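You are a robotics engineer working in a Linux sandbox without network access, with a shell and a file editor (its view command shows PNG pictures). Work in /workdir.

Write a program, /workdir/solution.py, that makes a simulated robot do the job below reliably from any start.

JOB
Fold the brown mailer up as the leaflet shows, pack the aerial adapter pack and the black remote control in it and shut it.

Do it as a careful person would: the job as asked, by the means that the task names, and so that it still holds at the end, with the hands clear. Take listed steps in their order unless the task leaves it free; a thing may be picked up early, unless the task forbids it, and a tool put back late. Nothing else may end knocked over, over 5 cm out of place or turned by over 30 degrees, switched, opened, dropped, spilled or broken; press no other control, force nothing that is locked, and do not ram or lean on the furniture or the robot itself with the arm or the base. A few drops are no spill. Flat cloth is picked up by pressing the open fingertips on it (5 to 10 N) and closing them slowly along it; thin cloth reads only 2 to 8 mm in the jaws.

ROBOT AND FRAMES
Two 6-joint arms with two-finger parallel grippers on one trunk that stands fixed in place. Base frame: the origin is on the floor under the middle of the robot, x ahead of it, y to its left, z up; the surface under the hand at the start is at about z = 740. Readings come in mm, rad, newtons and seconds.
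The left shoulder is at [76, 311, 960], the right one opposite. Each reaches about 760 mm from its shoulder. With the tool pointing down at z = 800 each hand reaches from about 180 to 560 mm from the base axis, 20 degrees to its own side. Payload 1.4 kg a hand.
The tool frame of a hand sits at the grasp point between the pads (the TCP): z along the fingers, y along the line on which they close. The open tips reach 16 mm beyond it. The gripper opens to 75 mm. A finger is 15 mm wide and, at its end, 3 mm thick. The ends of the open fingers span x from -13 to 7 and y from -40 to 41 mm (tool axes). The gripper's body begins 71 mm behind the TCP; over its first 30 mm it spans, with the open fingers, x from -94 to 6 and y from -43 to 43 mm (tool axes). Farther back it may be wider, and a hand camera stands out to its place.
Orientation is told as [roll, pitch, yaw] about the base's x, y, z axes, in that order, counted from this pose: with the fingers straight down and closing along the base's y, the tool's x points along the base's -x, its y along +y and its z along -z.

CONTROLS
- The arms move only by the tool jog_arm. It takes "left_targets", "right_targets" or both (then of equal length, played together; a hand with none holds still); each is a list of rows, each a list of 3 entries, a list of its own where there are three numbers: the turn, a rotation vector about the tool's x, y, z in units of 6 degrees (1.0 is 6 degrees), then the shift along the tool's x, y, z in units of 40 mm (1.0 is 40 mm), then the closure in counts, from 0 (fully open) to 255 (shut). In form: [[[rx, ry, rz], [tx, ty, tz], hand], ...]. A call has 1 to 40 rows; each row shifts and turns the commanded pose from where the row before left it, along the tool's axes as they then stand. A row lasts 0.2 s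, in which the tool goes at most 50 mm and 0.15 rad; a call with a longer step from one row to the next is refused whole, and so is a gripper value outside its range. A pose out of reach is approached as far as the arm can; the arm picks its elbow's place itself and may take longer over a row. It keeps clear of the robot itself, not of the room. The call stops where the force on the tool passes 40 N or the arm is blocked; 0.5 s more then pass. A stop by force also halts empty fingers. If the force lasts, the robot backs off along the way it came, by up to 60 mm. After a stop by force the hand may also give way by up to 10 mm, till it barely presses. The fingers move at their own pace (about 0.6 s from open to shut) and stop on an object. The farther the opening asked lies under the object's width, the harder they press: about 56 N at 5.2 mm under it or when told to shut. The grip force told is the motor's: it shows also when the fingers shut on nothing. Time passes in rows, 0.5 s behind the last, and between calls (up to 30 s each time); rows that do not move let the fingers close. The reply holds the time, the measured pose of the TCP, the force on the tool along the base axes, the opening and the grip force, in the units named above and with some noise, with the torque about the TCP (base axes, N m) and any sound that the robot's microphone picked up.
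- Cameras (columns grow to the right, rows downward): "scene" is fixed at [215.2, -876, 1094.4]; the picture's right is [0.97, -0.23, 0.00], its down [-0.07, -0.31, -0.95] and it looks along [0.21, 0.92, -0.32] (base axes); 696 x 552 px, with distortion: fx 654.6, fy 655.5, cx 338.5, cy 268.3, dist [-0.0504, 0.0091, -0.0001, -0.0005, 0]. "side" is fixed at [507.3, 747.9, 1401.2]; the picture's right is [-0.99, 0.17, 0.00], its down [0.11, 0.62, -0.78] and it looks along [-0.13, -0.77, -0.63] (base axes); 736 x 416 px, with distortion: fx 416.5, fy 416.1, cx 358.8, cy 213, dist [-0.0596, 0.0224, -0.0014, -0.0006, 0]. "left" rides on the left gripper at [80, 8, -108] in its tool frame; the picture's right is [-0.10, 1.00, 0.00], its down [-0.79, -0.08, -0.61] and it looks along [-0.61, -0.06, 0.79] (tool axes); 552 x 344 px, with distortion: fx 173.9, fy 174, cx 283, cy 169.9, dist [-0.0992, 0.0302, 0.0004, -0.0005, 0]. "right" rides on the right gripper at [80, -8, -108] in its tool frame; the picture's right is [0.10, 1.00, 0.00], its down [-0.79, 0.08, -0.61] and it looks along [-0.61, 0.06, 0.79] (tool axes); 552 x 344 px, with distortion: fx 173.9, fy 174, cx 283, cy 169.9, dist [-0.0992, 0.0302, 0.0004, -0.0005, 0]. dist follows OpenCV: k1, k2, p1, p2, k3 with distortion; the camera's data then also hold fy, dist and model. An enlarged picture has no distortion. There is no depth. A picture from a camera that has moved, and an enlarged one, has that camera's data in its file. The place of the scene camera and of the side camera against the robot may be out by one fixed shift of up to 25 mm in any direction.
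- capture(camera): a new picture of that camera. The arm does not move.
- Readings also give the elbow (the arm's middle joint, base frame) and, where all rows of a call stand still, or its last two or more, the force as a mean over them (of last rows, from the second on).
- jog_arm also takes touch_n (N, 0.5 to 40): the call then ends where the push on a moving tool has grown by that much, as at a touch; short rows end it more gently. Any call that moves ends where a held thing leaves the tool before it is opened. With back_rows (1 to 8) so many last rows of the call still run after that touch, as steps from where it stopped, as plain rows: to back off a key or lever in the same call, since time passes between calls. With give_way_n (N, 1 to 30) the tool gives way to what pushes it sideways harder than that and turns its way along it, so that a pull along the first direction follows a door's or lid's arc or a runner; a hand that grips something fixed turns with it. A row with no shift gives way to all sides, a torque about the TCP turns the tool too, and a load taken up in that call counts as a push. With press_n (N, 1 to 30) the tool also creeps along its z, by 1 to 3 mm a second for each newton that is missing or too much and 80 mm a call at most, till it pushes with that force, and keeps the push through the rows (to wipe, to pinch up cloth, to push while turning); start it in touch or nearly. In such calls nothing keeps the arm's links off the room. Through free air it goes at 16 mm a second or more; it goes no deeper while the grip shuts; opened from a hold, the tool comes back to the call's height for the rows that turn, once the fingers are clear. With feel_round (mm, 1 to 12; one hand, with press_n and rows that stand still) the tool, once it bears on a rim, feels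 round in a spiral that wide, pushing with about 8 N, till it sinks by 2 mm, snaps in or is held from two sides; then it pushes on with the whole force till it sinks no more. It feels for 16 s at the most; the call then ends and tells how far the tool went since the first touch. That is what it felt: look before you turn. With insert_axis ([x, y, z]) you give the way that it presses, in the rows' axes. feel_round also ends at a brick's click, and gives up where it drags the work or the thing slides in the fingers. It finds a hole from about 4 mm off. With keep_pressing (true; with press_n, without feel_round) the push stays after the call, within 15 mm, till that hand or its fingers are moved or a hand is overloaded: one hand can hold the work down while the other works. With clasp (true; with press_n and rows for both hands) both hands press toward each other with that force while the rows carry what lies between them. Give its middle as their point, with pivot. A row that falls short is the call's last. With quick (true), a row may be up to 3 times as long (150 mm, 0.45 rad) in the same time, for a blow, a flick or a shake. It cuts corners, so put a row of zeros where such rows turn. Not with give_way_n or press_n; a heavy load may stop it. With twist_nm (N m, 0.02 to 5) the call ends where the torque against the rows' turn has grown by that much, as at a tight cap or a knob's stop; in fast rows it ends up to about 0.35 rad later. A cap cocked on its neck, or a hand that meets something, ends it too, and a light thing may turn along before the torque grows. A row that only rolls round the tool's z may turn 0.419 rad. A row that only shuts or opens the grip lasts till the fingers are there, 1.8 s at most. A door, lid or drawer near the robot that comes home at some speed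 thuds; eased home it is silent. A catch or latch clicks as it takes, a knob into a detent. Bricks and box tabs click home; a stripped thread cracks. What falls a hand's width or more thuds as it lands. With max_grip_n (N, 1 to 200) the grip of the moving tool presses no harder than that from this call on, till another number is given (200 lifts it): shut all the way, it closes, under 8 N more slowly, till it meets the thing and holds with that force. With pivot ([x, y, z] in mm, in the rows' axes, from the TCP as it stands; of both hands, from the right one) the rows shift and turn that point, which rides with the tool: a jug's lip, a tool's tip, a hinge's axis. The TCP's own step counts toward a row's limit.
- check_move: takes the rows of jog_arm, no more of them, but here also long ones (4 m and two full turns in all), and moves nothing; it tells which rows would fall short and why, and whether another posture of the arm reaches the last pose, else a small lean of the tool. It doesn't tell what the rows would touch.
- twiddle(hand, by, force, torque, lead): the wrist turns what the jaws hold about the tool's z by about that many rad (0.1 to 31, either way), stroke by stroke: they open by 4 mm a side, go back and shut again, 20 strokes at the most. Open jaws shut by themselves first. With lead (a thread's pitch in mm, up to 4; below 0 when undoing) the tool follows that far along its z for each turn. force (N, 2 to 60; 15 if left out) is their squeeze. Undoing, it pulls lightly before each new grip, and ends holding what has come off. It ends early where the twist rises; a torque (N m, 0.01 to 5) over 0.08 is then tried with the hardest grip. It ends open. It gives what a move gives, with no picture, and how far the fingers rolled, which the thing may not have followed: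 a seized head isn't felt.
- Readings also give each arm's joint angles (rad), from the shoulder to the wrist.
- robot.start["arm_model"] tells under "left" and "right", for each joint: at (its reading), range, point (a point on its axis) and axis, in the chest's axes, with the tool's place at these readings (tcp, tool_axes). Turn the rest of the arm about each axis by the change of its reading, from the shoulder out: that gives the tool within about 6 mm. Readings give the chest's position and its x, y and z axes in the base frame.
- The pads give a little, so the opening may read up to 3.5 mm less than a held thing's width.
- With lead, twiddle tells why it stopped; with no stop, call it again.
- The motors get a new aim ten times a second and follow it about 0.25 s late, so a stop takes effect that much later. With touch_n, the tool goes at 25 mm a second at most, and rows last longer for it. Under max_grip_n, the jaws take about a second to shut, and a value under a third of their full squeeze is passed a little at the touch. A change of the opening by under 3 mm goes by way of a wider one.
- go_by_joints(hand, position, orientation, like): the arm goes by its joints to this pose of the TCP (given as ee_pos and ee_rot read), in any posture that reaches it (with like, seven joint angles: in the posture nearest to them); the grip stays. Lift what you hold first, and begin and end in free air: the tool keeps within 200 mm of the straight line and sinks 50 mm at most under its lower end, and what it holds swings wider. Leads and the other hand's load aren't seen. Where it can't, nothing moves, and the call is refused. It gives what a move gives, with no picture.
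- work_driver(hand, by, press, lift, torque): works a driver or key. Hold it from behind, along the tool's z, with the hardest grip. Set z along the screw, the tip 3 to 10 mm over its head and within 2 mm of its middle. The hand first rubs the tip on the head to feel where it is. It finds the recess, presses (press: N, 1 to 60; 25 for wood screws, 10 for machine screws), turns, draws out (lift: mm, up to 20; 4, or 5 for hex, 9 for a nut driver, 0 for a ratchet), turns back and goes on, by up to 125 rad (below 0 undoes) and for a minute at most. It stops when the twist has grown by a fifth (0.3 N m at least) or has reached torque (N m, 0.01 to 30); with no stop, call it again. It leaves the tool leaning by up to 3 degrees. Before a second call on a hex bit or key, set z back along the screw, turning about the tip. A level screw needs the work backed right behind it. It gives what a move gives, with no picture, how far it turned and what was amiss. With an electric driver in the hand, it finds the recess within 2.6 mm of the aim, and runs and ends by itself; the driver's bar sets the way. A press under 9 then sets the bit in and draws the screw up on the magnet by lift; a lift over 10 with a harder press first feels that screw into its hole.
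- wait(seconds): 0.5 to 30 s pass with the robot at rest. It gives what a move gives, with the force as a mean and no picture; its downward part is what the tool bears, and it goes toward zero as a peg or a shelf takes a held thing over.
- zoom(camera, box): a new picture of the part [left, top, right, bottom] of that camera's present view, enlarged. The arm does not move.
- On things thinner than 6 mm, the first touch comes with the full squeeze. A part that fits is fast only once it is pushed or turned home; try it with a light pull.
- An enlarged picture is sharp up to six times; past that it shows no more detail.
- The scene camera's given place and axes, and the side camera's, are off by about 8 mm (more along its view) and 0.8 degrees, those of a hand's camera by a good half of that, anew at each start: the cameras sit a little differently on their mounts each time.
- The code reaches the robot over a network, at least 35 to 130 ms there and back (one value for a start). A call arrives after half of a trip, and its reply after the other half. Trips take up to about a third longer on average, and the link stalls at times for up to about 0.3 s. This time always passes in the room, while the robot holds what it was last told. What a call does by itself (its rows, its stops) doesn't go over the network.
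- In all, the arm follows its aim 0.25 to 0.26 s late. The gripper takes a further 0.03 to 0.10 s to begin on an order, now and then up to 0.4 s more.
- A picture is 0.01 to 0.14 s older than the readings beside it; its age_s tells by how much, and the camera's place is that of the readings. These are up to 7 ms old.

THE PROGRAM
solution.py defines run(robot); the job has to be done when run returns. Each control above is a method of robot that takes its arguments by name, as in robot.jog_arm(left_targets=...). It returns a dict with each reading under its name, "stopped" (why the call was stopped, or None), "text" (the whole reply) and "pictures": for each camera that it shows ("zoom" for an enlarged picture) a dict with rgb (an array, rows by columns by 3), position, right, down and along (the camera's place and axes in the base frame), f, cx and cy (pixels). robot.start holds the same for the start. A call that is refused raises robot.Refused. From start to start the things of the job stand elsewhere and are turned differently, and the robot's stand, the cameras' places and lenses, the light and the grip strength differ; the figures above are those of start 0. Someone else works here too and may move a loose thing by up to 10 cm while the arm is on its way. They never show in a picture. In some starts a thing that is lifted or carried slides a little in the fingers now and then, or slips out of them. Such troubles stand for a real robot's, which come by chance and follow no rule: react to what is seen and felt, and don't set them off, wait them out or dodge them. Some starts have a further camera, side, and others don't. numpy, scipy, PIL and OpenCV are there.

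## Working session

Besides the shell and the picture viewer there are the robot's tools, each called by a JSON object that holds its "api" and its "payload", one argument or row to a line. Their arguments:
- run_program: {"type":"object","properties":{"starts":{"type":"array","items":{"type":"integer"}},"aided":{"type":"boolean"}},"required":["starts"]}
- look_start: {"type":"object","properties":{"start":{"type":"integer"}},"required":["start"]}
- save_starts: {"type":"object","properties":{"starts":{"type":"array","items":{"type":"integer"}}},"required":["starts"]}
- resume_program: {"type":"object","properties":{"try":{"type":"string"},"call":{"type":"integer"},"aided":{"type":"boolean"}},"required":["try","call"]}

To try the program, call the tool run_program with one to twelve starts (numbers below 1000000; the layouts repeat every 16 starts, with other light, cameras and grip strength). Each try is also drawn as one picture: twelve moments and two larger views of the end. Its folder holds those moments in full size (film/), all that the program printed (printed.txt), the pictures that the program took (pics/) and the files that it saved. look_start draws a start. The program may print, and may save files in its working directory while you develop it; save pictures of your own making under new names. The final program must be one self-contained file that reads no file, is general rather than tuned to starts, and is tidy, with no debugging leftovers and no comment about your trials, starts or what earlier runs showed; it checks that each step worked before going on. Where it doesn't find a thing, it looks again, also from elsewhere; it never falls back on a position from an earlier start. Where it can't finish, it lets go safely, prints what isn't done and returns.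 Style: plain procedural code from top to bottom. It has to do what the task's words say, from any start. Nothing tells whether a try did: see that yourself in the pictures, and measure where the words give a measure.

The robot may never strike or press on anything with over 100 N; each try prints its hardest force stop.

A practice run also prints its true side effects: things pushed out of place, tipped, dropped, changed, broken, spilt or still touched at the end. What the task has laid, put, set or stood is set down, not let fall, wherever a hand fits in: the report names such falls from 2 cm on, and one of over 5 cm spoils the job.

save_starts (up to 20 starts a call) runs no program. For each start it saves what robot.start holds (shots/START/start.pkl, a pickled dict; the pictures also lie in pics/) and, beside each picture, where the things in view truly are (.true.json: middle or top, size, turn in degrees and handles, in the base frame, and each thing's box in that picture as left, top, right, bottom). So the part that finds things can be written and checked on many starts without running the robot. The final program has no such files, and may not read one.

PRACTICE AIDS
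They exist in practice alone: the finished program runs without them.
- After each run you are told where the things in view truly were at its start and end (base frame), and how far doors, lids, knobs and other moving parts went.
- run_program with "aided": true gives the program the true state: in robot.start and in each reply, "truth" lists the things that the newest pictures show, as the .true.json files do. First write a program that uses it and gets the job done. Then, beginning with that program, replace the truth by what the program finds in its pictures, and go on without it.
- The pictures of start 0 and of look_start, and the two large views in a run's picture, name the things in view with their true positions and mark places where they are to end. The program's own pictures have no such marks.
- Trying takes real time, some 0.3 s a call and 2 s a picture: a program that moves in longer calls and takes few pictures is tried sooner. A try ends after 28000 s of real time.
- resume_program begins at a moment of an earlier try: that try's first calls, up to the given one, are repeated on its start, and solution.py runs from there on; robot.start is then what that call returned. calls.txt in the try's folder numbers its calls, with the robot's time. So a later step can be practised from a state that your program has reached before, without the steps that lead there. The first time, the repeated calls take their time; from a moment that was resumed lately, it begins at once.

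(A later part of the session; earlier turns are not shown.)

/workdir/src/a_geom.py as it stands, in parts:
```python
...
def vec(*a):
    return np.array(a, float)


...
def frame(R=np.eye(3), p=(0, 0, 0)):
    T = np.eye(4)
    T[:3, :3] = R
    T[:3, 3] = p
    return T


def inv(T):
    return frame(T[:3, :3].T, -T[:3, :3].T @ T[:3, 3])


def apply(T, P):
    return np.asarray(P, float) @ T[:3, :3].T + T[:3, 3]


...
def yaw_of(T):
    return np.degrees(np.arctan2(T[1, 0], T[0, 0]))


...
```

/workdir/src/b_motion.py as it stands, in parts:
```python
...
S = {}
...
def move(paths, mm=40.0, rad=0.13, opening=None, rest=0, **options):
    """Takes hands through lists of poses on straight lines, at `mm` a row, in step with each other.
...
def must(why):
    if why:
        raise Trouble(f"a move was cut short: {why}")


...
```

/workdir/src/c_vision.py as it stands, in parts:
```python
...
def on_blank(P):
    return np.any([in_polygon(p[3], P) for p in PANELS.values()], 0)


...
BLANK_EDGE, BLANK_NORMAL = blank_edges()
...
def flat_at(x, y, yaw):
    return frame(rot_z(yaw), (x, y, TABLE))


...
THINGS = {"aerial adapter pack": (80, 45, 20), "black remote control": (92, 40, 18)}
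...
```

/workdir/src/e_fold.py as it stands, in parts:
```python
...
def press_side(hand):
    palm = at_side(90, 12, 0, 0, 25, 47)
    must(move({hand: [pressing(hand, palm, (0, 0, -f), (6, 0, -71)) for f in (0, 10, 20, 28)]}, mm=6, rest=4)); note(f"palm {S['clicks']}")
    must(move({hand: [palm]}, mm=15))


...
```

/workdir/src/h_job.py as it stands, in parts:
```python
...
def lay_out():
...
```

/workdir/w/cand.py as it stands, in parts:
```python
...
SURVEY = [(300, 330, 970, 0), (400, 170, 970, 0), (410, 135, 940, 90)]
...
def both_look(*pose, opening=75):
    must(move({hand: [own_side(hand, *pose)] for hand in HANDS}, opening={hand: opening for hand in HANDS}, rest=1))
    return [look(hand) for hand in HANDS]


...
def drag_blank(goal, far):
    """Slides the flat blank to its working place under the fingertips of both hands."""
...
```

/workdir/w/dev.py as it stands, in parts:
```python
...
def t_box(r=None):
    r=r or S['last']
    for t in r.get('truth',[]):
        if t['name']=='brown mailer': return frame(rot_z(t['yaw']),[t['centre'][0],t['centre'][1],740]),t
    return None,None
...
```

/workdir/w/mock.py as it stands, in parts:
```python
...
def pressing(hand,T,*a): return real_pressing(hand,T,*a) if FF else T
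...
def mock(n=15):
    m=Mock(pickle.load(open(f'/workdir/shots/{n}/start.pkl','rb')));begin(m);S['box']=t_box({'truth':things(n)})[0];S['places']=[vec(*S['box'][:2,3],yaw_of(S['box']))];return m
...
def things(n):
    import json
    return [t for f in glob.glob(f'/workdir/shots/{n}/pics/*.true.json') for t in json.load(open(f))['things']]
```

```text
truly, parts that move: brown mailer right back ear turns from 90 (shut) to 0 (open) degrees: 0 at the start, -74.7 to 172 on the way, 89.5 at the end; brown mailer right outer wall turns from 90 (shut) to 0 (open) degrees: -0 at the start, -0 to 90.1 on the way, 89.6 at the end; brown mailer right wall top turns from 90 (shut) to 0 (open) degrees: 0 at the start, 0 to 90 on the way, 88.8 at the end; brown mailer left front ear turns from 90 (shut) to 0 (open) degrees: -0 at the start, -30.8 to 172 on the way, 89.5 at the end; brown mailer right inner wall turns from 90 (shut) to 0 (open) degrees: 0 at the start, 0 to 110.7 on the way, 90.6 at the end; brown mailer front wall turns from 90 (shut) to 0 (open) degrees: 0 at the start, 0 to 150.1 on the way, 88.7 at the end; brown mailer right lid wing turns from 90 (shut) to 0 (open) degrees: 0 at the start, 0 to 172 on the way, 103.1 at the end; brown mailer back wall turns from 90 (shut) to 0 (open) degrees: -0 at the start, -0 to 160.2 on the way, 89.7 at the end
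The mailer is folded, packed and shut.

start 40: the program ran to its end; ended at 628 s after 280 calls; force stops 0; side effects: none; picture: runs/094_start40/film.png
truly, at the start (base frame, mm): brown mailer middle [386.0, -33.0, 741.0], turned 15.0 degrees; aerial adapter pack middle [444.0, -325.0, 750.0], turned -4.0 degrees; brown mailer inside top [385.0, -30.0, 743.0], turned 15.0 degrees; black remote control middle [373.0, 340.0, 749.0], turned -91.0 degrees; brown mailer left front ear middle [298.0, -147.0, 741.0], turned to -0.0 degrees (shut 90.0, open 0.0); brown mailer lid middle [340.0, 135.0, 741.0], turned to -0.0 degrees (shut 90.0, open 0.0); brown mailer left outer wall middle [265.0, -66.0, 741.0], turned to -0.0 degrees (shut 90.0, open 0.0); brown mailer back wall middle [363.0, 52.0, 741.0], turned to -0.0 degrees (shut 90.0, open 0.0); brown mailer left lid wing middle [238.0, 107.0, 741.0], turned to 0.0 degrees (shut 90.0, open 0.0); brown mailer left wall top middle [232.0, -76.0, 741.0], turned to 0.0 degrees (shut 90.0, open 0.0); brown mailer front wall middle [409.0, -118.0, 741.0], turned to 0.0 degrees (shut 90.0, open 0.0); brown mailer tuck flap middle [318.0, 215.0, 741.0], turned to -0.0 degrees (shut 90.0, open 0.0); brown mailer left back ear middle [252.0, 20.0, 741.0], turned to 0.0 degrees (shut 90.0, open 0.0); brown mailer left inner wall middle [199.0, -85.0, 741.0], turned to 0.0 degrees (shut 90.0, open 0.0); brown mailer right lid wing middle [441.0, 163.0, 741.0], turned to 0.0 degrees (shut 90.0, open 0.0); brown mailer right back ear middle [474.0, 81.0, 741.0], turned to 0.0 degrees (shut 90.0, open 0.0)
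truly, at the end (base frame, mm): brown mailer middle [444.0, 35.0, 741.0], turned -85.0 degrees; aerial adapter pack middle [450.0, 7.0, 753.0], turned 7.0 degrees; brown mailer inside top [448.0, 35.0, 743.0], turned -85.0 degrees; black remote control middle [447.0, 68.0, 752.0], turned -85.0 degrees; brown mailer left wall top middle [437.0, 125.0, 805.0], turned to 88.9 degrees (shut 90.0, open 0.0); brown mailer left front ear middle [405.0, 122.0, 772.0], turned to 89.5 degrees (shut 90.0, open 0.0); brown mailer left outer wall middle [437.0, 128.0, 773.0], turned to 89.6 degrees (shut 90.0, open 0.0); brown mailer left inner wall middle [437.0, 121.0, 774.0], turned to 90.4 degrees (shut 90.0, open 0.0); brown mailer left lid wing middle [442.0, 112.0, 780.0], turned to 103.3 degrees (shut 90.0, open 0.0); brown mailer left back ear middle [469.0, 128.0, 772.0], turned to 89.5 degrees (shut 90.0, open 0.0); brown mailer right wall top middle [452.0, -55.0, 805.0], turned to 90.0 degrees (shut 90.0, open 0.0); brown mailer right front ear middle [420.0, -57.0, 772.0], turned to 89.5 degrees (shut 90.0, open 0.0); brown mailer lid middle [447.0, 35.0, 802.0], turned to 93.6 degrees (shut 90.0, open 0.0); brown mailer right outer wall middle [452.0, -58.0, 773.0], turned to 89.6 degrees (shut 90.0, open 0.0); brown mailer right inner wall middle [452.0, -51.0, 774.0], turned to 89.4 degrees (shut 90.0, open 0.0); brown mailer right lid wing middle [454.0, -41.0, 780.0], turned to 103.2 degrees (shut 90.0, open 0.0)
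truly, parts that move: brown mailer left front ear turns from 90 (shut) to 0 (open) degrees: -0 at the start, -32.3 to 172 on the way, 89.5 at the end; brown mailer lid turns from 90 (shut) to 0 (open) degrees: -0 at the start, -23.7 to 93.6 on the way, 93.6 at the end; brown mailer left outer wall turns from 90 (shut) to 0 (open) degrees: -0 at the start, -0 to 90.3 on the way, 89.6 at the end; brown mailer back wall turns from 90 (shut) to 0 (open) degrees: -0 at the start, -0 to 159.6 on the way, 88.8 at the end; brown mailer left lid wing turns from 90 (shut) to 0 (open) degrees: 0 at the start, 0 to 172 on the way, 103.3 at the end; brown mailer left wall top turns from 90 (shut) to 0 (open) degrees: 0 at the start, 0 to 90.1 on the way, 88.9 at the end; brown mailer front wall turns from 90 (shut) to 0 (open) degrees: 0 at the start, 0 to 150.5 on the way, 88.8 at the end; brown mailer tuck flap turns from 90 (shut) to 0 (open) degrees: -0 at the start, -0.8 to 115.2 on the way, 85.7 at the end
The mailer is folded, packed and shut.

start 41: the program ran to its end; ended at 626 s after 285 calls; force stops 0; side effects: none; picture: runs/094_start41/film.png
truly, at the start (base frame, mm): brown mailer middle [336.0, -96.0, 741.0], turned -43.0 degrees; aerial adapter pack middle [240.0, -448.0, 750.0], turned -156.0 degrees; brown mailer inside top [339.0, -93.0, 743.0], turned -43.0 degrees; black remote control middle [331.0, 259.0, 749.0], turned 31.0 degrees; brown mailer left back ear middle [312.0, 46.0, 741.0], turned to 0.0 degrees (shut 90.0, open 0.0); brown mailer left outer wall middle [245.0, -10.0, 741.0], turned to -0.0 degrees (shut 90.0, open 0.0); brown mailer left wall top middle [220.0, 14.0, 741.0], turned to 0.0 degrees (shut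 90.0, open 0.0); brown mailer left inner wall middle [195.0, 37.0, 741.0], turned to 0.0 degrees (shut 90.0, open 0.0); brown mailer left lid wing middle [380.0, 103.0, 741.0], turned to 0.0 degrees (shut 90.0, open 0.0); brown mailer back wall middle [397.0, -32.0, 741.0], turned to -0.0 degrees (shut 90.0, open 0.0); brown mailer left front ear middle [193.0, -80.0, 741.0], turned to -0.0 degrees (shut 90.0, open 0.0); brown mailer right front ear middle [360.0, -238.0, 741.0], turned to -0.0 degrees (shut 90.0, open 0.0); brown mailer front wall middle [276.0, -160.0, 741.0], turned to 0.0 degrees (shut 90.0, open 0.0); brown mailer lid middle [456.0, 30.0, 741.0], turned to -0.0 degrees (shut 90.0, open 0.0); brown mailer right outer wall middle [427.0, -182.0, 741.0], turned to -0.0 degrees (shut 90.0, open 0.0); brown mailer right wall top middle [452.0, -206.0, 741.0], turned to 0.0 degrees (shut 90.0, open 0.0)
truly, at the end (base frame, mm): brown mailer middle [447.0, 42.0, 741.0], turned -84.0 degrees; aerial adapter pack middle [452.0, 13.0, 753.0], turned -173.0 degrees; brown mailer inside top [451.0, 43.0, 743.0], turned -84.0 degrees; black remote control middle [447.0, 78.0, 752.0], turned 94.0 degrees; brown mailer left wall top middle [437.0, 132.0, 804.0], turned to 90.8 degrees (shut 90.0, open 0.0); brown mailer left front ear middle [406.0, 129.0, 772.0], turned to 89.5 degrees (shut 90.0, open 0.0); brown mailer left outer wall middle [437.0, 135.0, 773.0], turned to 89.6 degrees (shut 90.0, open 0.0); brown mailer left inner wall middle [438.0, 128.0, 773.0], turned to 88.6 degrees (shut 90.0, open 0.0); brown mailer left lid wing middle [441.0, 119.0, 780.0], turned to 103.3 degrees (shut 90.0, open 0.0); brown mailer left back ear middle [468.0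, 135.0, 772.0], turned to 89.5 degrees (shut 90.0, open 0.0); brown mailer right wall top middle [456.0, -47.0, 805.0], turned to 87.8 degrees (shut 90.0, open 0.0); brown mailer right front ear middle [424.0, -51.0, 772.0], turned to 89.5 degrees (shut 90.0, open 0.0); brown mailer lid middle [448.0, 42.0, 802.0], turned to 92.3 degrees (shut 90.0, open 0.0); brown mailer right outer wall middle [456.0, -51.0, 773.0], turned to 89.6 degrees (shut 90.0, open 0.0); brown mailer right inner wall middle [456.0, -44.0, 774.0], turned to 91.5 degrees (shut 90.0, open 0.0); brown mailer right lid wing middle [457.0, -34.0, 780.0], turned to 103.2 degrees (shut 90.0, open 0.0)
truly, parts that move: brown mailer left back ear turns from 90 (shut) to 0 (open) degrees: 0 at the start, -71.8 to 172 on the way, 89.5 at the end; brown mailer left outer wall turns from 90 (shut) to 0 (open) degrees: -0 at the start, -0 to 90.3 on the way, 89.6 at the end; brown mailer left wall top turns from 90 (shut) to 0 (open) degrees: 0 at the start, 0 to 91.7 on the way, 90.8 at the end; brown mailer left inner wall turns from 90 (shut) to 0 (open) degrees: 0 at the start, 0 to 104.2 on the way, 88.6 at the end; brown mailer left lid wing turns from 90 (shut) to 0 (open) degrees: 0 at the start, 0 to 172 on the way, 103.3 at the end; brown mailer back wall turns from 90 (shut) to 0 (open) degrees: -0 at the start, -0 to 159.3 on the way, 90.1 at the end; brown mailer left front ear turns from 90 (shut) to 0 (open) degrees: -0 at the start, -33.8 to 172 on the way, 89.5 at the end; brown mailer right front ear turns from 90 (shut) to 0 (open) degrees: -0 at the start, -33.8 to 172 on the way, 89.5 at the end
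The mailer is folded, packed and shut.

start 42: the program ran to its end; ended at 647 s after 292 calls; force stops 0; side effects: none; picture: runs/094_start42/film.png
truly, at the start (base frame, mm): brown mailer middle [457.0, -85.0, 741.0], turned -66.0 degrees; aerial adapter pack middle [386.0, -381.0, 750.0], turned -29.0 degrees; brown mailer inside top [461.0, -83.0, 743.0], turned -66.0 degrees; black remote control middle [559.0, 201.0, 749.0], turned -6.0 degrees; brown mailer left inner wall middle [377.0, 92.0, 741.0], turned to 0.0 degrees (shut 90.0, open 0.0); brown mailer right front ear middle [426.0, -225.0, 741.0], turned to -0.0 degrees (shut 90.0, open 0.0)
truly, at the end (base frame, mm): brown mailer middle [447.0, 29.0, 741.0], turned -84.0 degrees; brown mailer inside top [451.0, 29.0, 743.0], turned -84.0 degrees; black remote control middle [448.0, 64.0, 752.0], turned 95.0 degrees; brown mailer left wall top middle [438.0, 118.0, 805.0], turned to 89.5 degrees (shut 90.0, open 0.0); brown mailer left front ear middle [406.0, 115.0, 773.0], turned to 89.5 degrees (shut 90.0, open 0.0); brown mailer left outer wall middle [438.0, 122.0, 773.0], turned to 89.6 degrees (shut 90.0, open 0.0); brown mailer left inner wall middle [439.0, 115.0, 774.0], turned to 89.8 degrees (shut 90.0, open 0.0); brown mailer left lid wing middle [441.0, 105.0, 780.0], turned to 103.3 degrees (shut 90.0, open 0.0); brown mailer left back ear middle [469.0, 121.0, 771.0], turned to 89.5 degrees (shut 90.0, open 0.0); brown mailer right wall top middle [456.0, -61.0, 805.0], turned to 89.9 degrees (shut 90.0, open 0.0); brown mailer right front ear middle [423.0, -64.0, 773.0], turned to 89.5 degrees (shut 90.0, open 0.0); brown mailer right outer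 wall middle [456.0, -64.0, 773.0], turned to 89.6 degrees (shut 90.0, open 0.0); brown mailer right inner wall middle [455.0, -57.0, 774.0], turned to 89.4 degrees (shut 90.0, open 0.0); brown mailer lid middle [448.0, 29.0, 802.0], turned to 91.7 degrees (shut 90.0, open 0.0); brown mailer right lid wing middle [456.0, -48.0, 780.0], turned to 103.1 degrees (shut 90.0, open 0.0); brown mailer right back ear middle [487.0, -58.0, 771.0], turned to 89.5 degrees (shut 90.0, open 0.0)
truly, parts that move: brown mailer left inner wall turns from 90 (shut) to 0 (open) degrees: 0 at the start, 0 to 111.4 on the way, 89.8 at the end; brown mailer right front ear turns from 90 (shut) to 0 (open) degrees: -0 at the start, -32.2 to 172 on the way, 89.5 at the end; brown mailer front wall turns from 90 (shut) to 0 (open) degrees: 0 at the start, 0 to 150.5 on the way, 88 at the end; brown mailer right wall top turns from 90 (shut) to 0 (open) degrees: 0 at the start, 0 to 90.7 on the way, 89.9 at the end; brown mailer right inner wall turns from 90 (shut) to 0 (open) degrees: 0 at the start, 0 to 110.8 on the way, 89.4 at the end; brown mailer right outer wall turns from 90 (shut) to 0 (open) degrees: -0 at the start, -0 to 90.1 on the way, 89.6 at the end; brown mailer left wall top turns from 90 (shut) to 0 (open) degrees: 0 at the start, 0 to 90.6 on the way, 89.5 at the end; brown mailer left front ear turns from 90 (shut) to 0 (open) degrees: -0 at the start, -32.2 to 172 on the way, 89.5 at the end
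The mailer is folded, packed and shut.

start 43: the program ran to its end; ended at 665 s after 282 calls; force stops 0; side effects: none; picture: runs/094_start43/film.png
truly, at the start (base frame, mm): brown mailer middle [510.0, 5.0, 741.0], turned 68.0 degrees; aerial adapter pack middle [588.0, -366.0, 750.0], turned 134.0 degrees; brown mailer inside top [506.0, 7.0, 743.0], turned 68.0 degrees; black remote control middle [426.0, 299.0, 749.0], turned -35.0 degrees; brown mailer left back ear middle [387.0, -70.0, 741.0], turned to 0.0 degrees (shut 90.0, open 0.0); brown mailer left lid wing middle [308.0, -28.0, 741.0], turned to 0.0 degrees (shut 90.0, open 0.0); brown mailer left inner wall middle [438.0, -175.0, 741.0], turned to 0.0 degrees (shut 90.0, open 0.0); brown mailer left wall top middle [451.0, -143.0, 741.0], turned to 0.0 degrees (shut 90.0, open 0.0); brown mailer left outer wall middle [464.0, -111.0, 741.0], turned to -0.0 degrees (shut 90.0, open 0.0); brown mailer lid middle [348.0, 70.0, 741.0], turned to -0.0 degrees (shut 90.0, open 0.0); brown mailer back wall middle [428.0, 38.0, 741.0], turned to -0.0 degrees (shut 90.0, open 0.0); brown mailer tuck flap middle [271.0, 100.0, 741.0], turned to -0.0 degrees (shut 90.0, open 0.0); brown mailer left front ear middle [548.0, -134.0, 741.0], turned to -0.0 degrees (shut 90.0, open 0.0); brown mailer front wall middle [591.0, -27.0, 741.0], turned to 0.0 degrees (shut 90.0, open 0.0); brown mailer right lid wing middle [386.0, 168.0, 741.0], turned to 0.0 degrees (shut 90.0, open 0.0); brown mailer right back ear middle [472.0, 144.0, 741.0], turned to 0.0 degrees (shut 90.0, open 0.0)
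truly, at the end (base frame, mm): brown mailer middle [440.0, 35.0, 741.0], turned -83.0 degrees; aerial adapter pack middle [448.0, 7.0, 753.0], turned -173.0 degrees; brown mailer inside top [444.0, 35.0, 743.0], turned -83.0 degrees; black remote control middle [438.0, 69.0, 752.0], turned -85.0 degrees; brown mailer left wall top middle [430.0, 124.0, 805.0], turned to 89.5 degrees (shut 90.0, open 0.0); brown mailer left front ear middle [398.0, 120.0, 772.0], turned to 89.5 degrees (shut 90.0, open 0.0); brown mailer left outer wall middle [429.0, 127.0, 773.0], turned to 89.6 degrees (shut 90.0, open 0.0); brown mailer left inner wall middle [430.0, 120.0, 774.0], turned to 89.8 degrees (shut 90.0, open 0.0); brown mailer left lid wing middle [433.0, 111.0, 780.0], turned to 103.3 degrees (shut 90.0, open 0.0); brown mailer left back ear middle [461.0, 128.0, 772.0], turned to 89.5 degrees (shut 90.0, open 0.0); brown mailer right wall top middle [450.0, -55.0, 805.0], turned to 89.5 degrees (shut 90.0, open 0.0); brown mailer right front ear middle [419.0, -59.0, 772.0], turned to 89.5 degrees (shut 90.0, open 0.0); brown mailer lid middle [441.0, 35.0, 802.0], turned to 92.2 degrees (shut 90.0, open 0.0); brown mailer right outer wall middle [451.0, -58.0, 773.0], turned to 89.6 degrees (shut 90.0, open 0.0); brown mailer right inner wall middle [450.0, -51.0, 774.0], turned to 89.9 degrees (shut 90.0, open 0.0); brown mailer right lid wing middle [451.0, -41.0, 780.0], turned to 103.1 degrees (shut 90.0, open 0.0)
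truly, parts that move: brown mailer left back ear turns from 90 (shut) to 0 (open) degrees: 0 at the start, -73.5 to 172 on the way, 89.5 at the end; brown mailer left lid wing turns from 90 (shut) to 0 (open) degrees: 0 at the start, 0 to 172 on the way, 103.3 at the end; brown mailer left inner wall turns from 90 (shut) to 0 (open) degrees: 0 at the start, 0 to 110.1 on the way, 89.8 at the end; brown mailer left wall top turns from 90 (shut) to 0 (open) degrees: 0 at the start, 0 to 90.3 on the way, 89.5 at the end; brown mailer left outer wall turns from 90 (shut) to 0 (open) degrees: -0 at the start, -0 to 90.4 on the way, 89.6 at the end; brown mailer lid turns from 90 (shut) to 0 (open) degrees: -0 at the start, -22.5 to 92.3 on the way, 92.2 at the end; brown mailer back wall turns from 90 (shut) to 0 (open) degrees: -0 at the start, -0 to 159.8 on the way, 90.2 at the end; brown mailer tuck flap turns from 90 (shut) to 0 (open) degrees: -0 at the start, -0 to 115.2 on the way, 87.2 at the end
The mailer is folded, packed and shut.
```

```bash
cd /workdir && cp -r src src_bak_094; grep -H "stop:\|missed\|blocked\|EXC" runs/094*/log.txt | grep -v "held thing" | cut -c6-150; grep -B3 -A3 "40 N" runs/094_start35/log.txt | cut -c1-170; grep -H "^PACKED" runs/094*/log.txt | cut -c15-80 | paste - - ; grep -h "SEEN fold_back" runs/094*/log.txt | sed 's/.*sh/sh/' | paste - - - -
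```

```text
094_start35/log.txt:   stop: stopped in row 32 (left hand): the force on the tool passed its limit at 42 N (the readings are from after the click
32/log.txt:PACKED aerial 0.73 27,1,1	32/log.txt:PACKED black  0.64 -31,9,-3
33/log.txt:PACKED aerial 0.66 27,3,-1	33/log.txt:PACKED black  0.67 -32,2,-1
34/log.txt:PACKED aerial 0.68 26,-0,-0	34/log.txt:PACKED black  0.64 -28,8,-2
35/log.txt:PACKED aerial 0.74 26,5,-0	35/log.txt:PACKED black  0.65 -28,1,-0
36/log.txt:PACKED aerial 0.8 28,5,1	36/log.txt:PACKED black  0.63 -31,7,-1
37/log.txt:PACKED aerial 0.75 24,3,1	37/log.txt:PACKED black  0.76 -30,5,0
38/log.txt:PACKED aerial 0.72 27,3,-0	38/log.txt:PACKED black  0.64 -29,4,-4
39/log.txt:PACKED aerial 0.75 26,3,2	39/log.txt:PACKED black  0.66 -27,9,-8
40/log.txt:PACKED aerial 0.67 25,4,1	40/log.txt:PACKED black  0.61 -28,2,-1
41/log.txt:PACKED aerial 0.78 28,4,0	41/log.txt:PACKED black  0.67 -34,2,0
42/log.txt:PACKED aerial 0.68 28,2,-1	42/log.txt:PACKED black  0.64 -30,3,-1
43/log.txt:PACKED aerial 0.75 27,5,0	43/log.txt:PACKED black  0.65 -29,5,-2
sh0.92 back=89>90 lid=-2>-3	sh0.91 back=88>88 lid=-2>-3	sh0.90 back=89>89 lid=-6>-5	sh0.90 back=90>90 lid=-5>-5
sh0.91 back=88>88 lid=-2>-2	sh0.91 back=90>90 lid=-4>-4	sh0.92 back=90>90 lid=-5>-5	sh0.90 back=90>90 lid=-4>-4
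sh0.70 back=89>89 lid=-3>-3	sh0.89 back=88>89 lid=-2>-3	sh0.94 back=90>90 lid=-5>-6	sh0.96 back=90>90 lid=-3>-4
```

View /workdir/runs/094_start34/film.png

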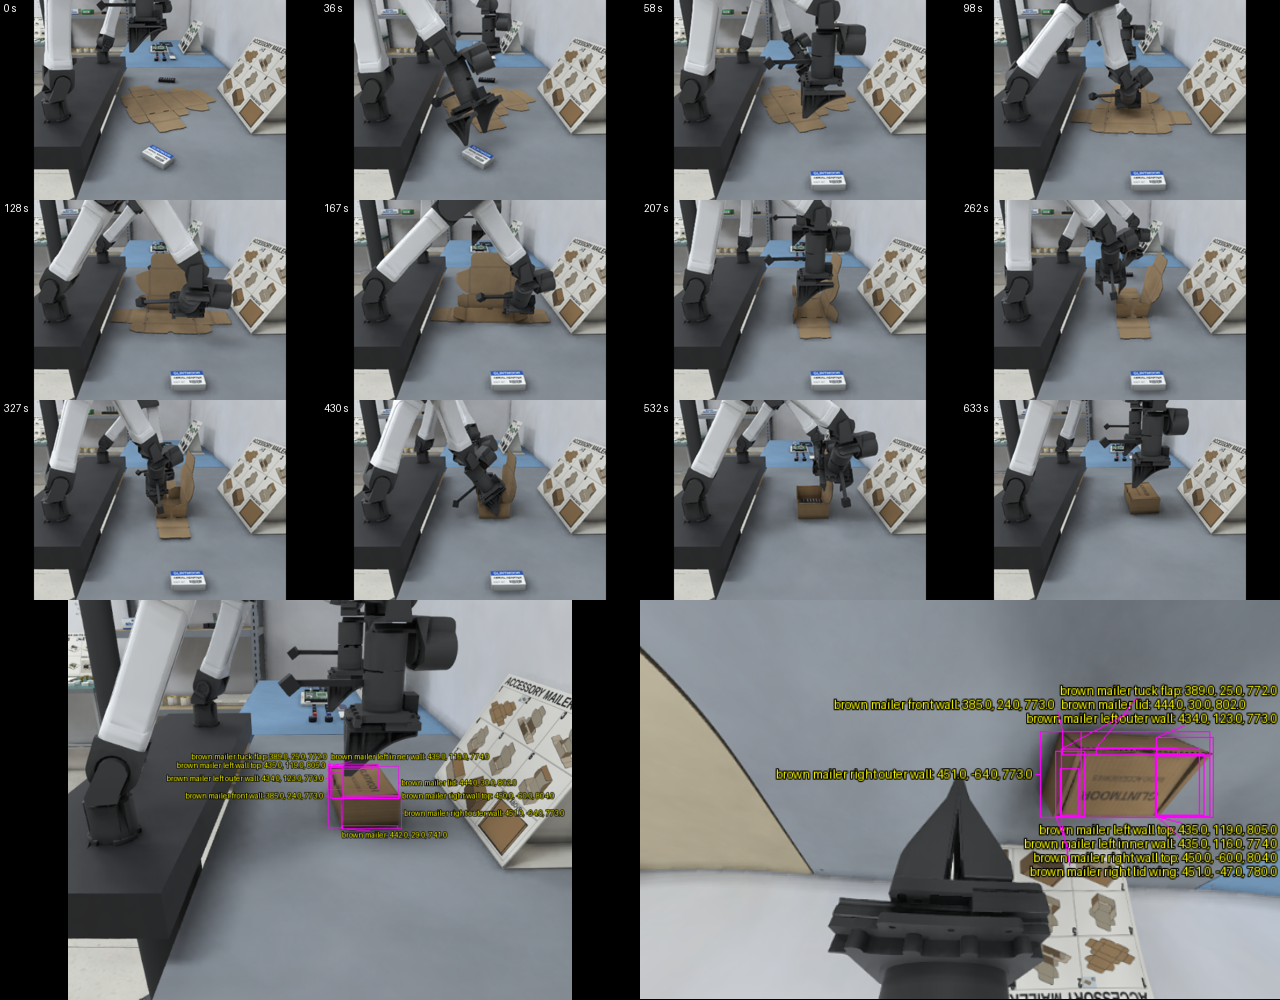

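```bash
cd /workdir && grep -B2 -A3 "42 N" runs/094_start35/log.txt | cut -c1-170; cat src/a_geom.py | sed -n 1,135p; cat w/mock.py
```

```text
gripped t=338 L[-84 20 22]F[0 2 3]w10g1 off3,1,-2,z1,t0 inner-=102 top-=78
palm 2 t=346 [heard: click, click] L[-94 18  5]F[2 -7 35]w10g1 off3,2,-2,z1,t0 inner-=89 top-=91
   stop: stopped in row 32 (left hand): the force on the tool passed its limit at 42 N (the readings are from after the clicks 2
palm 2 t=360 L[-94 21  5]F[0 -3 32]w10g3 R[55 -51 43]F[1 -1 2]w3g53 off2,5,-2,z1,t1 
seated t=366 L[-200 -31 120]F[1 -3 0]w29g0 off1,5,-1,z2,t1 
let go t=370 R[193 -57 134]F[-1 2 0]w40g0 off1,4,-1,z0,t0 
import re
from contextlib import suppress
from itertools import product

import numpy as np
import cv2
from scipy.spatial.transform import Rotation

# ---------------------------------------------------------------- frames

HANDS = ("left", "right")
SIDE = {"left": 1, "right": -1}
OTHER = {"left": "right", "right": "left"}
TABLE = 740.0
DOWN = np.diag([-1.0, 1.0, -1.0])


def vec(*a):
    return np.array(a, float)


def unit(v):
    v = np.asarray(v, float)
    return v / np.linalg.norm(v)


def rot(rv):
    return cv2.Rodrigues(np.asarray(rv, float))[0]


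def rotvec(R):
    return Rotation.from_matrix(R).as_rotvec()


def rot_z(deg):
    return rot([0, 0, np.radians(deg)])


def frame(R=np.eye(3), p=(0, 0, 0)):
    T = np.eye(4)
    T[:3, :3] = R
    T[:3, 3] = p
    return T


def inv(T):
    return frame(T[:3, :3].T, -T[:3, :3].T @ T[:3, 3])


def apply(T, P):
    return np.asarray(P, float) @ T[:3, :3].T + T[:3, 3]


def turn_about(point, axis, rad):
    R = rot(np.asarray(axis, float) * rad)
    return frame(R, point - R @ point)


def twist(x):
    return frame(rot(x[3:6]), x[:3])


def blend(A, B, t):
    R = A[:3, :3] @ rot(t * rotvec(A[:3, :3].T @ B[:3, :3]))
    return frame(R, A[:3, 3] + t * (B[:3, 3] - A[:3, 3]))


def gap(A, B):
    return np.linalg.norm(A[:3, 3] - B[:3, 3]), np.linalg.norm(rotvec(A[:3, :3].T @ B[:3, :3]))


def yaw_of(T):
    return np.degrees(np.arctan2(T[1, 0], T[0, 0]))


def wrap(deg):
    return (deg + 180.0) % 360.0 - 180.0


# ---------------------------------------------------------------- the mailer
# Its frame: u along the floor's long side, v from the front wall to the lid, w up from the table.

CARD = 3.0


def mirrored(half):
    return half + [(-u, v) for u, v in half[::-1]]


def make_panels():
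    """name: (parent, a point on the crease, the crease's axis, outline in the flat blank)"""
    notch = [(11.2, -119.4), (9.7, -113.8), (5.6, -109.7), (0.1, -108.4)]
    tuck = [(77.2, 229), (77.2, 263.5), (75.2, 272.4), (70.3, 279.2), (63.3, 283.7), (55, 285.3)]
    panels = {
        "floor": (None, None, None, mirrored([(93.3, -56.5), (93.3, 56.5)])),
        "front": ("floor", (0, -56.5), (-1, 0), mirrored([(90.2, -56.5), (90.2, -119.4)] + notch)),
        "back": ("floor", (0, 56.5), (1, 0), mirrored([(90.2, 56.5), (90.2, 119.4)])),
        "lid": ("back", (0, 119.4), (1, 0), mirrored([(82, 119.4), (82, 229)])),
        "tuck": ("lid", (0, 229), (1, 0), mirrored(tuck)),
    }
    ear = [(90.2, 59.8), (138.7, 59.8), (142.3, 63.6), (142.3, 101.6), (117.7, 115.3), (90.2, 117.2)]
    outer = [(93.3, 56.3), (99.3, 57.8), (156.3, 57.8)]
    inner = [(163.2, 53.6), (223.5, 50.7), (223.5, 40.6), (226.5, 38.6), (226.5, 20.8), (223.5, 18.8)]
    wing = [(82, 122), (90.2, 123.2), (100, 127.4), (109.2, 134.2), (117.8, 143), (135.2, 168.2),
            (135.2, 203), (82, 222)]
    for s, tag in ((1, "+"), (-1, "-")):
        def side(points):
            return [(s * u, v) for u, v in points]

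        def both(points):
            return side(points + [(u, -v) for u, v in points[::-1]])
        axis = (0, -s)
        panels["front ear" + tag] = ("front", (s * 90.0, 0), axis, side([(u, -v) for u, v in ear]))
        panels["back ear" + tag] = ("back", (s * 90.0, 0), axis, side(ear))
        panels["outer" + tag] = ("floor", (s * 93.3, 0), axis, both(outer))
        panels["top" + tag] = ("outer" + tag, (s * 156.3, 0), axis, both([(156.3, 53.8), (163.2, 53.6)]))
        panels["inner" + tag] = ("top" + tag, (s * 163.2, 0), axis, both(inner))
        panels["wing" + tag] = ("lid", (s * 82.0, 0), axis, side(wing))
    return panels


PANELS = make_panels()
SLOTS = [[(s * 84.6, t * 18.0), (s * 89.2, t * 18.0), (s * 89.2, t * 41.7), (s * 84.6, t * 41.7)]
         for s in (1, -1) for t in (1, -1)]


def panel_frames(angles):
    """Where each panel is, in the mailer's frame, with the creases at these angles (degrees)."""
    out = {}
    for name, (parent, point, axis, _) in PANELS.items():
        if parent is None:
            out[name] = np.eye(4)
        else:
            hinge = turn_about(vec(*point, CARD / 2), vec(*axis, 0), np.radians(angles.get(name, 0.0)))
            out[name] = out[parent] @ hinge
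# offline dry run: kinematics + clearance to panels (S['angles']).  usage: exec after col.py
from scipy.spatial import cKDTree
PGRID={}
for n_,(_,_,_,poly_) in PANELS.items():
    P_=np.array(poly_);g_=np.stack(np.meshgrid(np.arange(P_[:,0].min(),P_[:,0].max(),5),np.arange(P_[:,1].min(),P_[:,1].max(),5)),-1).reshape(-1,2)
    g_=np.vstack([g_[in_polygon(poly_,g_)],outline_points(poly_,4)[0]]);PGRID[n_]=np.c_[g_,np.full(len(g_),1.5)]
TREES={}
def ptree():
    a=S.get('angles',{});k=tuple(sorted(a.items()))
    if k not in TREES:
        F=panel_frames(a);TREES[k]=(cKDTree(np.vstack([apply(F[n],g) for n,g in PGRID.items()])),np.concatenate([[n]*len(g) for n,g in PGRID.items()]))
    return TREES[k]
real_pressing=pressing;FF=True
def pressing(hand,T,*a): return real_pressing(hand,T,*a) if FF else T
class Mock:
    class Refused(Exception): pass
    def __init__(s,start):
        s.start=start;s.r=dict(start);s.t=0;s.rows=0
        s.ch={h:arm_chain(start,h) for h in HANDS};s.T={h:read_pose(start,h) for h in HANDS};s.q={h:read_joints(start,h) for h in HANDS};s.w={h:75. for h in HANDS}
        s.pts={};s.worst={};s.trace=[];s.hold={};s.near={}
    def parts(s,h):
        w=round(s.w[h]/5)*5
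        if w not in s.pts:
            P=hand_parts(w);P['fin']=np.vstack([P.pop('f+'),P.pop('f-')]);P['tip']=P['fin'][P['fin'][:,2]>-15];P['fin']=P['fin'][P['fin'][:,2]<=-15]
            b=P['body'];P['body']=b[(np.abs(b[:,1])>42)|(b[:,0]<-93)|(b[:,0]>5)|(b[:,2]>-72)]
            st={'fin':7,'tip':3,'body':4,'cyl':3,'cam':4}
            s.pts[w]=(np.vstack([p[::st[k]] for k,p in P.items()]),np.concatenate([[k]*len(p[::st[k]]) for k,p in P.items()]))
        return s.pts[w]
    def P(s,h): return apply(s.T[h],s.parts(h)[0])
    def low(s,k,v):
        s.worst[k]=min(s.worst.get(k,1e9),round(float(v)))
    def jog_arm(s,left_targets=None,right_targets=None,**o):
        R={h:r for h,r in (('left',left_targets),('right',right_targets)) if r}
        n={len(r) for r in R.values()};assert len(n)==1 and max(n)<=40
        for i in range(max(n)):
            for h,r in R.items():
                rv,t,g=r[i];rv=np.radians(6)*np.array(rv);t=40*np.array(t)
                assert np.linalg.norm(t)<=50.01 and np.linalg.norm(rv)<=0.1501,(h,t,rv)
                s.T[h]=s.T[h]@frame(rot(rv),t);s.w[h]=max(s.hold.get(h,0),75*(1-g/255))
                s.q[h],m=inverse(s.ch[h],s.T[h],s.q[h]);s.low('miss',-m)
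                mar=np.degrees(np.minimum(s.q[h]-s.ch[h]['range'][:,0],s.ch[h]['range'][:,1]-s.q[h]));s.low(f'j{h[0]}{mar.argmin()+1}',mar.min())
                P=s.P(h);J=forward(s.ch[h],s.q[h])[1]
                s.low('minx',min(P[:,0].min(),J[3:5,0].min()))
                lf=np.abs(P[:,1])<230
                if lf.any(): s.low('-maxx',-(P[lf,0]-np.minimum(P[lf,2]-740,250)*.5).max())
                c=apply(s.T[h],(88,0,-120));s.low('cam',max(c[0]-180,c[2]-860));s.low('j5x',J[4,0])
                if not FF:
                    names=s.parts(h)[1];s.low('bodyz',P[(names!='tip'),2].min()-740)
                    tr,pn=ptree();iB=inv(S['box']);d,k=tr.query(apply(iB,P),distance_upper_bound=25)
                    A=np.vstack([np.linspace(J[i],J[i+1],8) for i in (2,3,4)]);da,ka=tr.query(apply(iB,A),distance_upper_bound=70)
                    for dd,kk,nn in ((d-1.5,k,names),(da-43,ka,np.array(['arm']*len(A)))):
                        for j in np.flatnonzero(dd<25):
                            key=f'{h[0]}.{nn[j]}/{pn[kk[j]]}';s.near[key]=min(s.near.get(key,99),round(dd[j]))
            if np.linalg.norm(s.T['left'][:3,3]-s.T['right'][:3,3])<400: s.low('gap',cKDTree(s.P('left')).query(s.P('right'))[0].min())
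            L=[forward(s.ch[h],s.q[h]) for h in HANDS];L=[np.vstack([np.linspace(J[i],J[i+1],10) for i in (1,2,3,4)]) for _,J,_ in L]
            s.low('arms',np.linalg.norm(L[0][:,None]-L[1][None],axis=-1).min())
            s.t+=.2;s.trace.append({h:(s.T[h].copy(),s.w[h]) for h in HANDS})
        s.t+=.6
        return s.reply()
    def wait(s,seconds): s.t+=seconds;return s.reply()
    def reply(s):
        r=dict(s.r,stopped=None,time_s=s.t,text='')
        for h in HANDS:
            r[h+'_ee_pos']=s.T[h][:3,3].copy();r[h+'_ee_rot']=Rotation.from_matrix(s.T[h][:3,:3]@DOWN).as_euler('xyz')
            q=np.zeros(7);q[JOINTS]=s.q[h];r[h+'_joint angles']=q;r[h+'_width']=s.w[h]
        return r
    def capture(s,camera): return {'pictures':{camera:s.start['pictures'][camera]}}
def mock(n=15):
    m=Mock(pickle.load(open(f'/workdir/shots/{n}/start.pkl','rb')));begin(m);S['box']=t_box({'truth':things(n)})[0];S['places']=[vec(*S['box'][:2,3],yaw_of(S['box']))];return m
QUIET=False;LIM=18
def note(t,want=None):
    m=S['robot']
    lim=dict(miss=0,cam=20,j5x=215,minx=160,bodyz=10,gap=45,arms=190)
    o=[f'{k}={v}' for k,v in sorted(m.worst.items()) if v<lim.get(k,12 if k[0]=='j' else -560)]
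    flat=('floor','outer','top','inner')
    o+=[f'{k}={v}' for k,v in sorted(m.near.items()) if v<(LIM if not('tip/' in k or 'fin/' in k) else 10) and not('tip/floor' in k)]
    if o and not QUIET: print('  ',t,f't={m.t:.0f}',*o)
    m.worst={};m.near={}
def say(*a): print(*a)
def snap(*a,**k): pass
def mark(n): pass
def look(h): return None
def things(n):
    import json
    return [t for f in glob.glob(f'/workdir/shots/{n}/pics/*.true.json') for t in json.load(open(f))['things']]
```

```bash
cd /workdir && python3 - <<'EOF'
p='src/e_fold.py';s=open(p).read()
s=s.replace('''    must(move({hand: [pressing(hand, palm, (0, 0, -f), (6, 0, -71)) for f in (0, 10, 20, 28)]}, mm=6, rest=4));''','''    move({hand: [pressing(hand, palm, (0, 0, -f), (6, 0, -71)) for f in (0, 10, 20, 28)]}, mm=6, rest=4, jolts=0);''')
open(p,'w').write(s)
EOF
cat > w/t23.py <<'EOF'
exec(open('/workdir/w/col.py').read());exec(open('/workdir/w/mock.py').read())
import os
for n in range(16):
    b=t_box({'truth':things(n)})[0];E=apply(b,BLANK_EDGE)
    o=f"{n} c{b[0,3]:.0f},{b[1,3]:.0f} x{E[:,0].min():.0f}..{E[:,0].max():.0f} y{E[:,1].min():.0f}..{E[:,1].max():.0f} mid{apply(b,(0,83,0))[:2].round()}"
    for name in list(THINGS)+['leaflet']:
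        t=[t for t in things(n) if name in t['name']]
        if t: o+=f" {name[:4]}{np.round(t[0]['centre'][:2])}"
    print(o)
EOF
python3 w/t23.py; grep -h "^foot" runs/094*/log.txt | paste -s
```

```text
0 c388,44 x112..548 y-175..261 mid[317.   1.] aeri[ 436. -421.] blac[423. 341.]
1 c410,-27 x255..692 y-249..195 mid[485.   9.] aeri[ 354. -286.] blac[441. 231.]
2 c319,28 x172..608 y-199..255 mid[397.  55.] aeri[ 335. -336.] blac[403. 321.]
3 c461,-92 x171..604 y-320..136 mid[ 381. -115.] aeri[ 422. -440.] blac[381. 302.]
4 c427,4 x230..669 y-248..192 mid[484. -57.] aeri[ 338. -267.] blac[282. 410.]
5 c462,-77 x243..681 y-356..81 mid[ 422. -150.] aeri[ 400. -526.] blac[489. 159.]
6 c345,-54 x118..572 y-339..65 mid[ 345. -137.] aeri[ 312. -479.] blac[257. 230.]
7 c383,13 x173..611 y-254..184 mid[432. -54.] aeri[ 301. -244.] blac[293. 221.]
8 c386,-33 x157..615 y-174..257 mid[365.  47.] aeri[ 444. -325.] blac[373. 340.]
9 c336,-96 x139..578 y-284..156 mid[393. -35.] aeri[ 240. -448.] blac[331. 259.]
10 c457,-85 x304..742 y-309..139 mid[533. -51.] aeri[ 386. -381.] blac[559. 201.]
11 c510,5 x224..661 y-221..231 mid[433.  36.] aeri[ 588. -366.] blac[426. 299.]
12 c396,-84 x203..643 y-331..109 mid[ 455. -143.] aeri[ 425. -437.] blac[555. 219.]
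13 c414,-37 x279..705 y-266..192 mid[495. -53.] aeri[ 419. -401.] blac[520. 355.]
14 c355,-57 x111..550 y-248..192 mid[297.   3.] aeri[ 488. -237.] blac[441. 274.]
15 c297,-20 x175..584 y-248..208 mid[380. -17.] aeri[ 283. -416.] blac[354. 287.]
foot 616.0	foot 732.0	foot 660.0	foot 740.0	foot 672.0	foot 700.0	foot 652.0	foot 636.0	foot 664.0	foot 628.0	foot 748.0	foot 764.0
```

```bash
cd /workdir && cat > w/t24.py <<'EOF'
exec(open('/workdir/w/t20.py').read().split('for N in map')[0])
QUIET=True
def note(*a): pass
def say(*a): pass
def survey(): both_look(*SURVEY[0]);both_look(350,140,900);return [1]
def leaflet_foot(p): return FOOT
def spot_thing(pics,name,near=None): return S['things'].get(name,TT[name])
nd=[0];dp=drag_pass
def drag_pass(p,g): nd[0]+=1;dp(p,g)
for seed in range(int(sys.argv[1]),int(sys.argv[2])):
    r=np.random.default_rng(seed);N=seed%16;m=mock(N)
    while True:
        B=flat_at(r.uniform(290,545),r.uniform(-170,170),r.uniform(-180,180))@frame(p=(0,-83,0));E=apply(B,BLANK_EDGE)
        if E[:,0].min()>105 and E[:,0].max()<760: break
    FOOT=E[:,0].max()+r.uniform(5,110);TT={}
    for name,s in zip(THINGS,(-1,1)):
        while True:
            T=flat_at(r.uniform(230,610),s*r.uniform(140,550),r.uniform(-180,180))
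            if np.linalg.norm(E[:,:2]-T[:2,3],axis=1).min()>75 and not on_blank(apply(inv(B),T[:3,3])[None,:2])[0]: break
        TT[name]=T
    S['box']=B;S['places']=[vec(*B[:2,3],yaw_of(B))];nd[0]=0;st='lay'
    try:
        lay_out();st='drag'
        s=S["flip"]=1 if S["box"][1,1]>0 else -1
        drag_blank(flat_at(min(400,S["foot"]-242),-83*s,90*s-90),S["foot"]-20);res='ok'
    except Trouble as e: res='TROUBLE '+st+' '+str(e)
    w=m.worst;bad={k:v for k,v in w.items() if (k=='arms' and v<150) or (k=='cam' and v<0) or (k=='gap' and v<25) or (k=='j5x' and v<190) or (k=='miss' and v<-1)}
    print(seed,res,'drags',nd[0],bad,'' if res=='ok' and not bad else f"B{B[0,3]:.0f},{B[1,3]:.0f},{yaw_of(B):.0f} foot{FOOT:.0f} "+' '.join(f"{T[0,3]:.0f},{T[1,3]:.0f},{yaw_of(T):.0f}" for T in TT.values()),flush=True)
EOF
nproc; time (for i in 0 1 2 3; do FF=1 OMP_NUM_THREADS=1 timeout 550 python3 w/t24.py $((i*60)) $((i*60+60)) > w/r24_$i.txt 2>&1 & done; wait); cat w/r24_*.txt | wc -l; grep -hv "ok drags . {} $" w/r24_*.txt | cut -c1-200 | head -40; cat w/r24_*.txt | grep -o "drags ." | sort | uniq -c
```

```text
2
240
28 TROUBLE drag the flat mailer could not be slid into place drags 0 {} B590,139,96 foot726 249,-275,135 355,475,114
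31 TROUBLE drag the flat mailer could not be slid into place drags 0 {} B594,-186,62 foot805 297,-541,-71 454,543,74
53 TROUBLE drag the flat mailer could not be slid into place drags 0 {} B600,-176,60 foot850 493,-549,97 341,264,36
76 TROUBLE drag the flat mailer could not be slid into place drags 0 {} B571,131,66 foot805 260,-267,22 579,443,141
98 TROUBLE drag the flat mailer could not be slid into place drags 0 {} B494,194,-154 foot752 263,-283,-79 247,259,-38
105 TROUBLE drag the flat mailer could not be slid into place drags 0 {} B405,235,-145 foot689 381,-224,138 313,437,-44
106 TROUBLE drag the flat mailer could not be slid into place drags 0 {} B483,-97,-136 foot781 232,-426,-27 567,198,-39
114 TROUBLE drag the flat mailer could not be slid into place drags 0 {} B442,-198,-24 foot745 425,-506,-141 291,144,21
126 TROUBLE drag the flat mailer could not be slid into place drags 0 {} B490,-62,-143 foot810 274,-437,-9 499,276,166
141 TROUBLE drag the flat mailer could not be slid into place drags 0 {} B477,252,-179 foot728 435,-386,-42 492,522,5
167 TROUBLE lay the left hand does not reach [510. 501. 777.] drags 0 {} B357,-23,27 foot600 533,-295,-46 536,517,-70
229 TROUBLE drag the flat mailer could not be slid into place drags 0 {} B511,225,-178 foot776 466,-300,70 587,528,-175
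     12 drags 0
    184 drags 1
     44 drags 2
real	3m23.208s
user	6m39.786s
sys	0m0.794s
```

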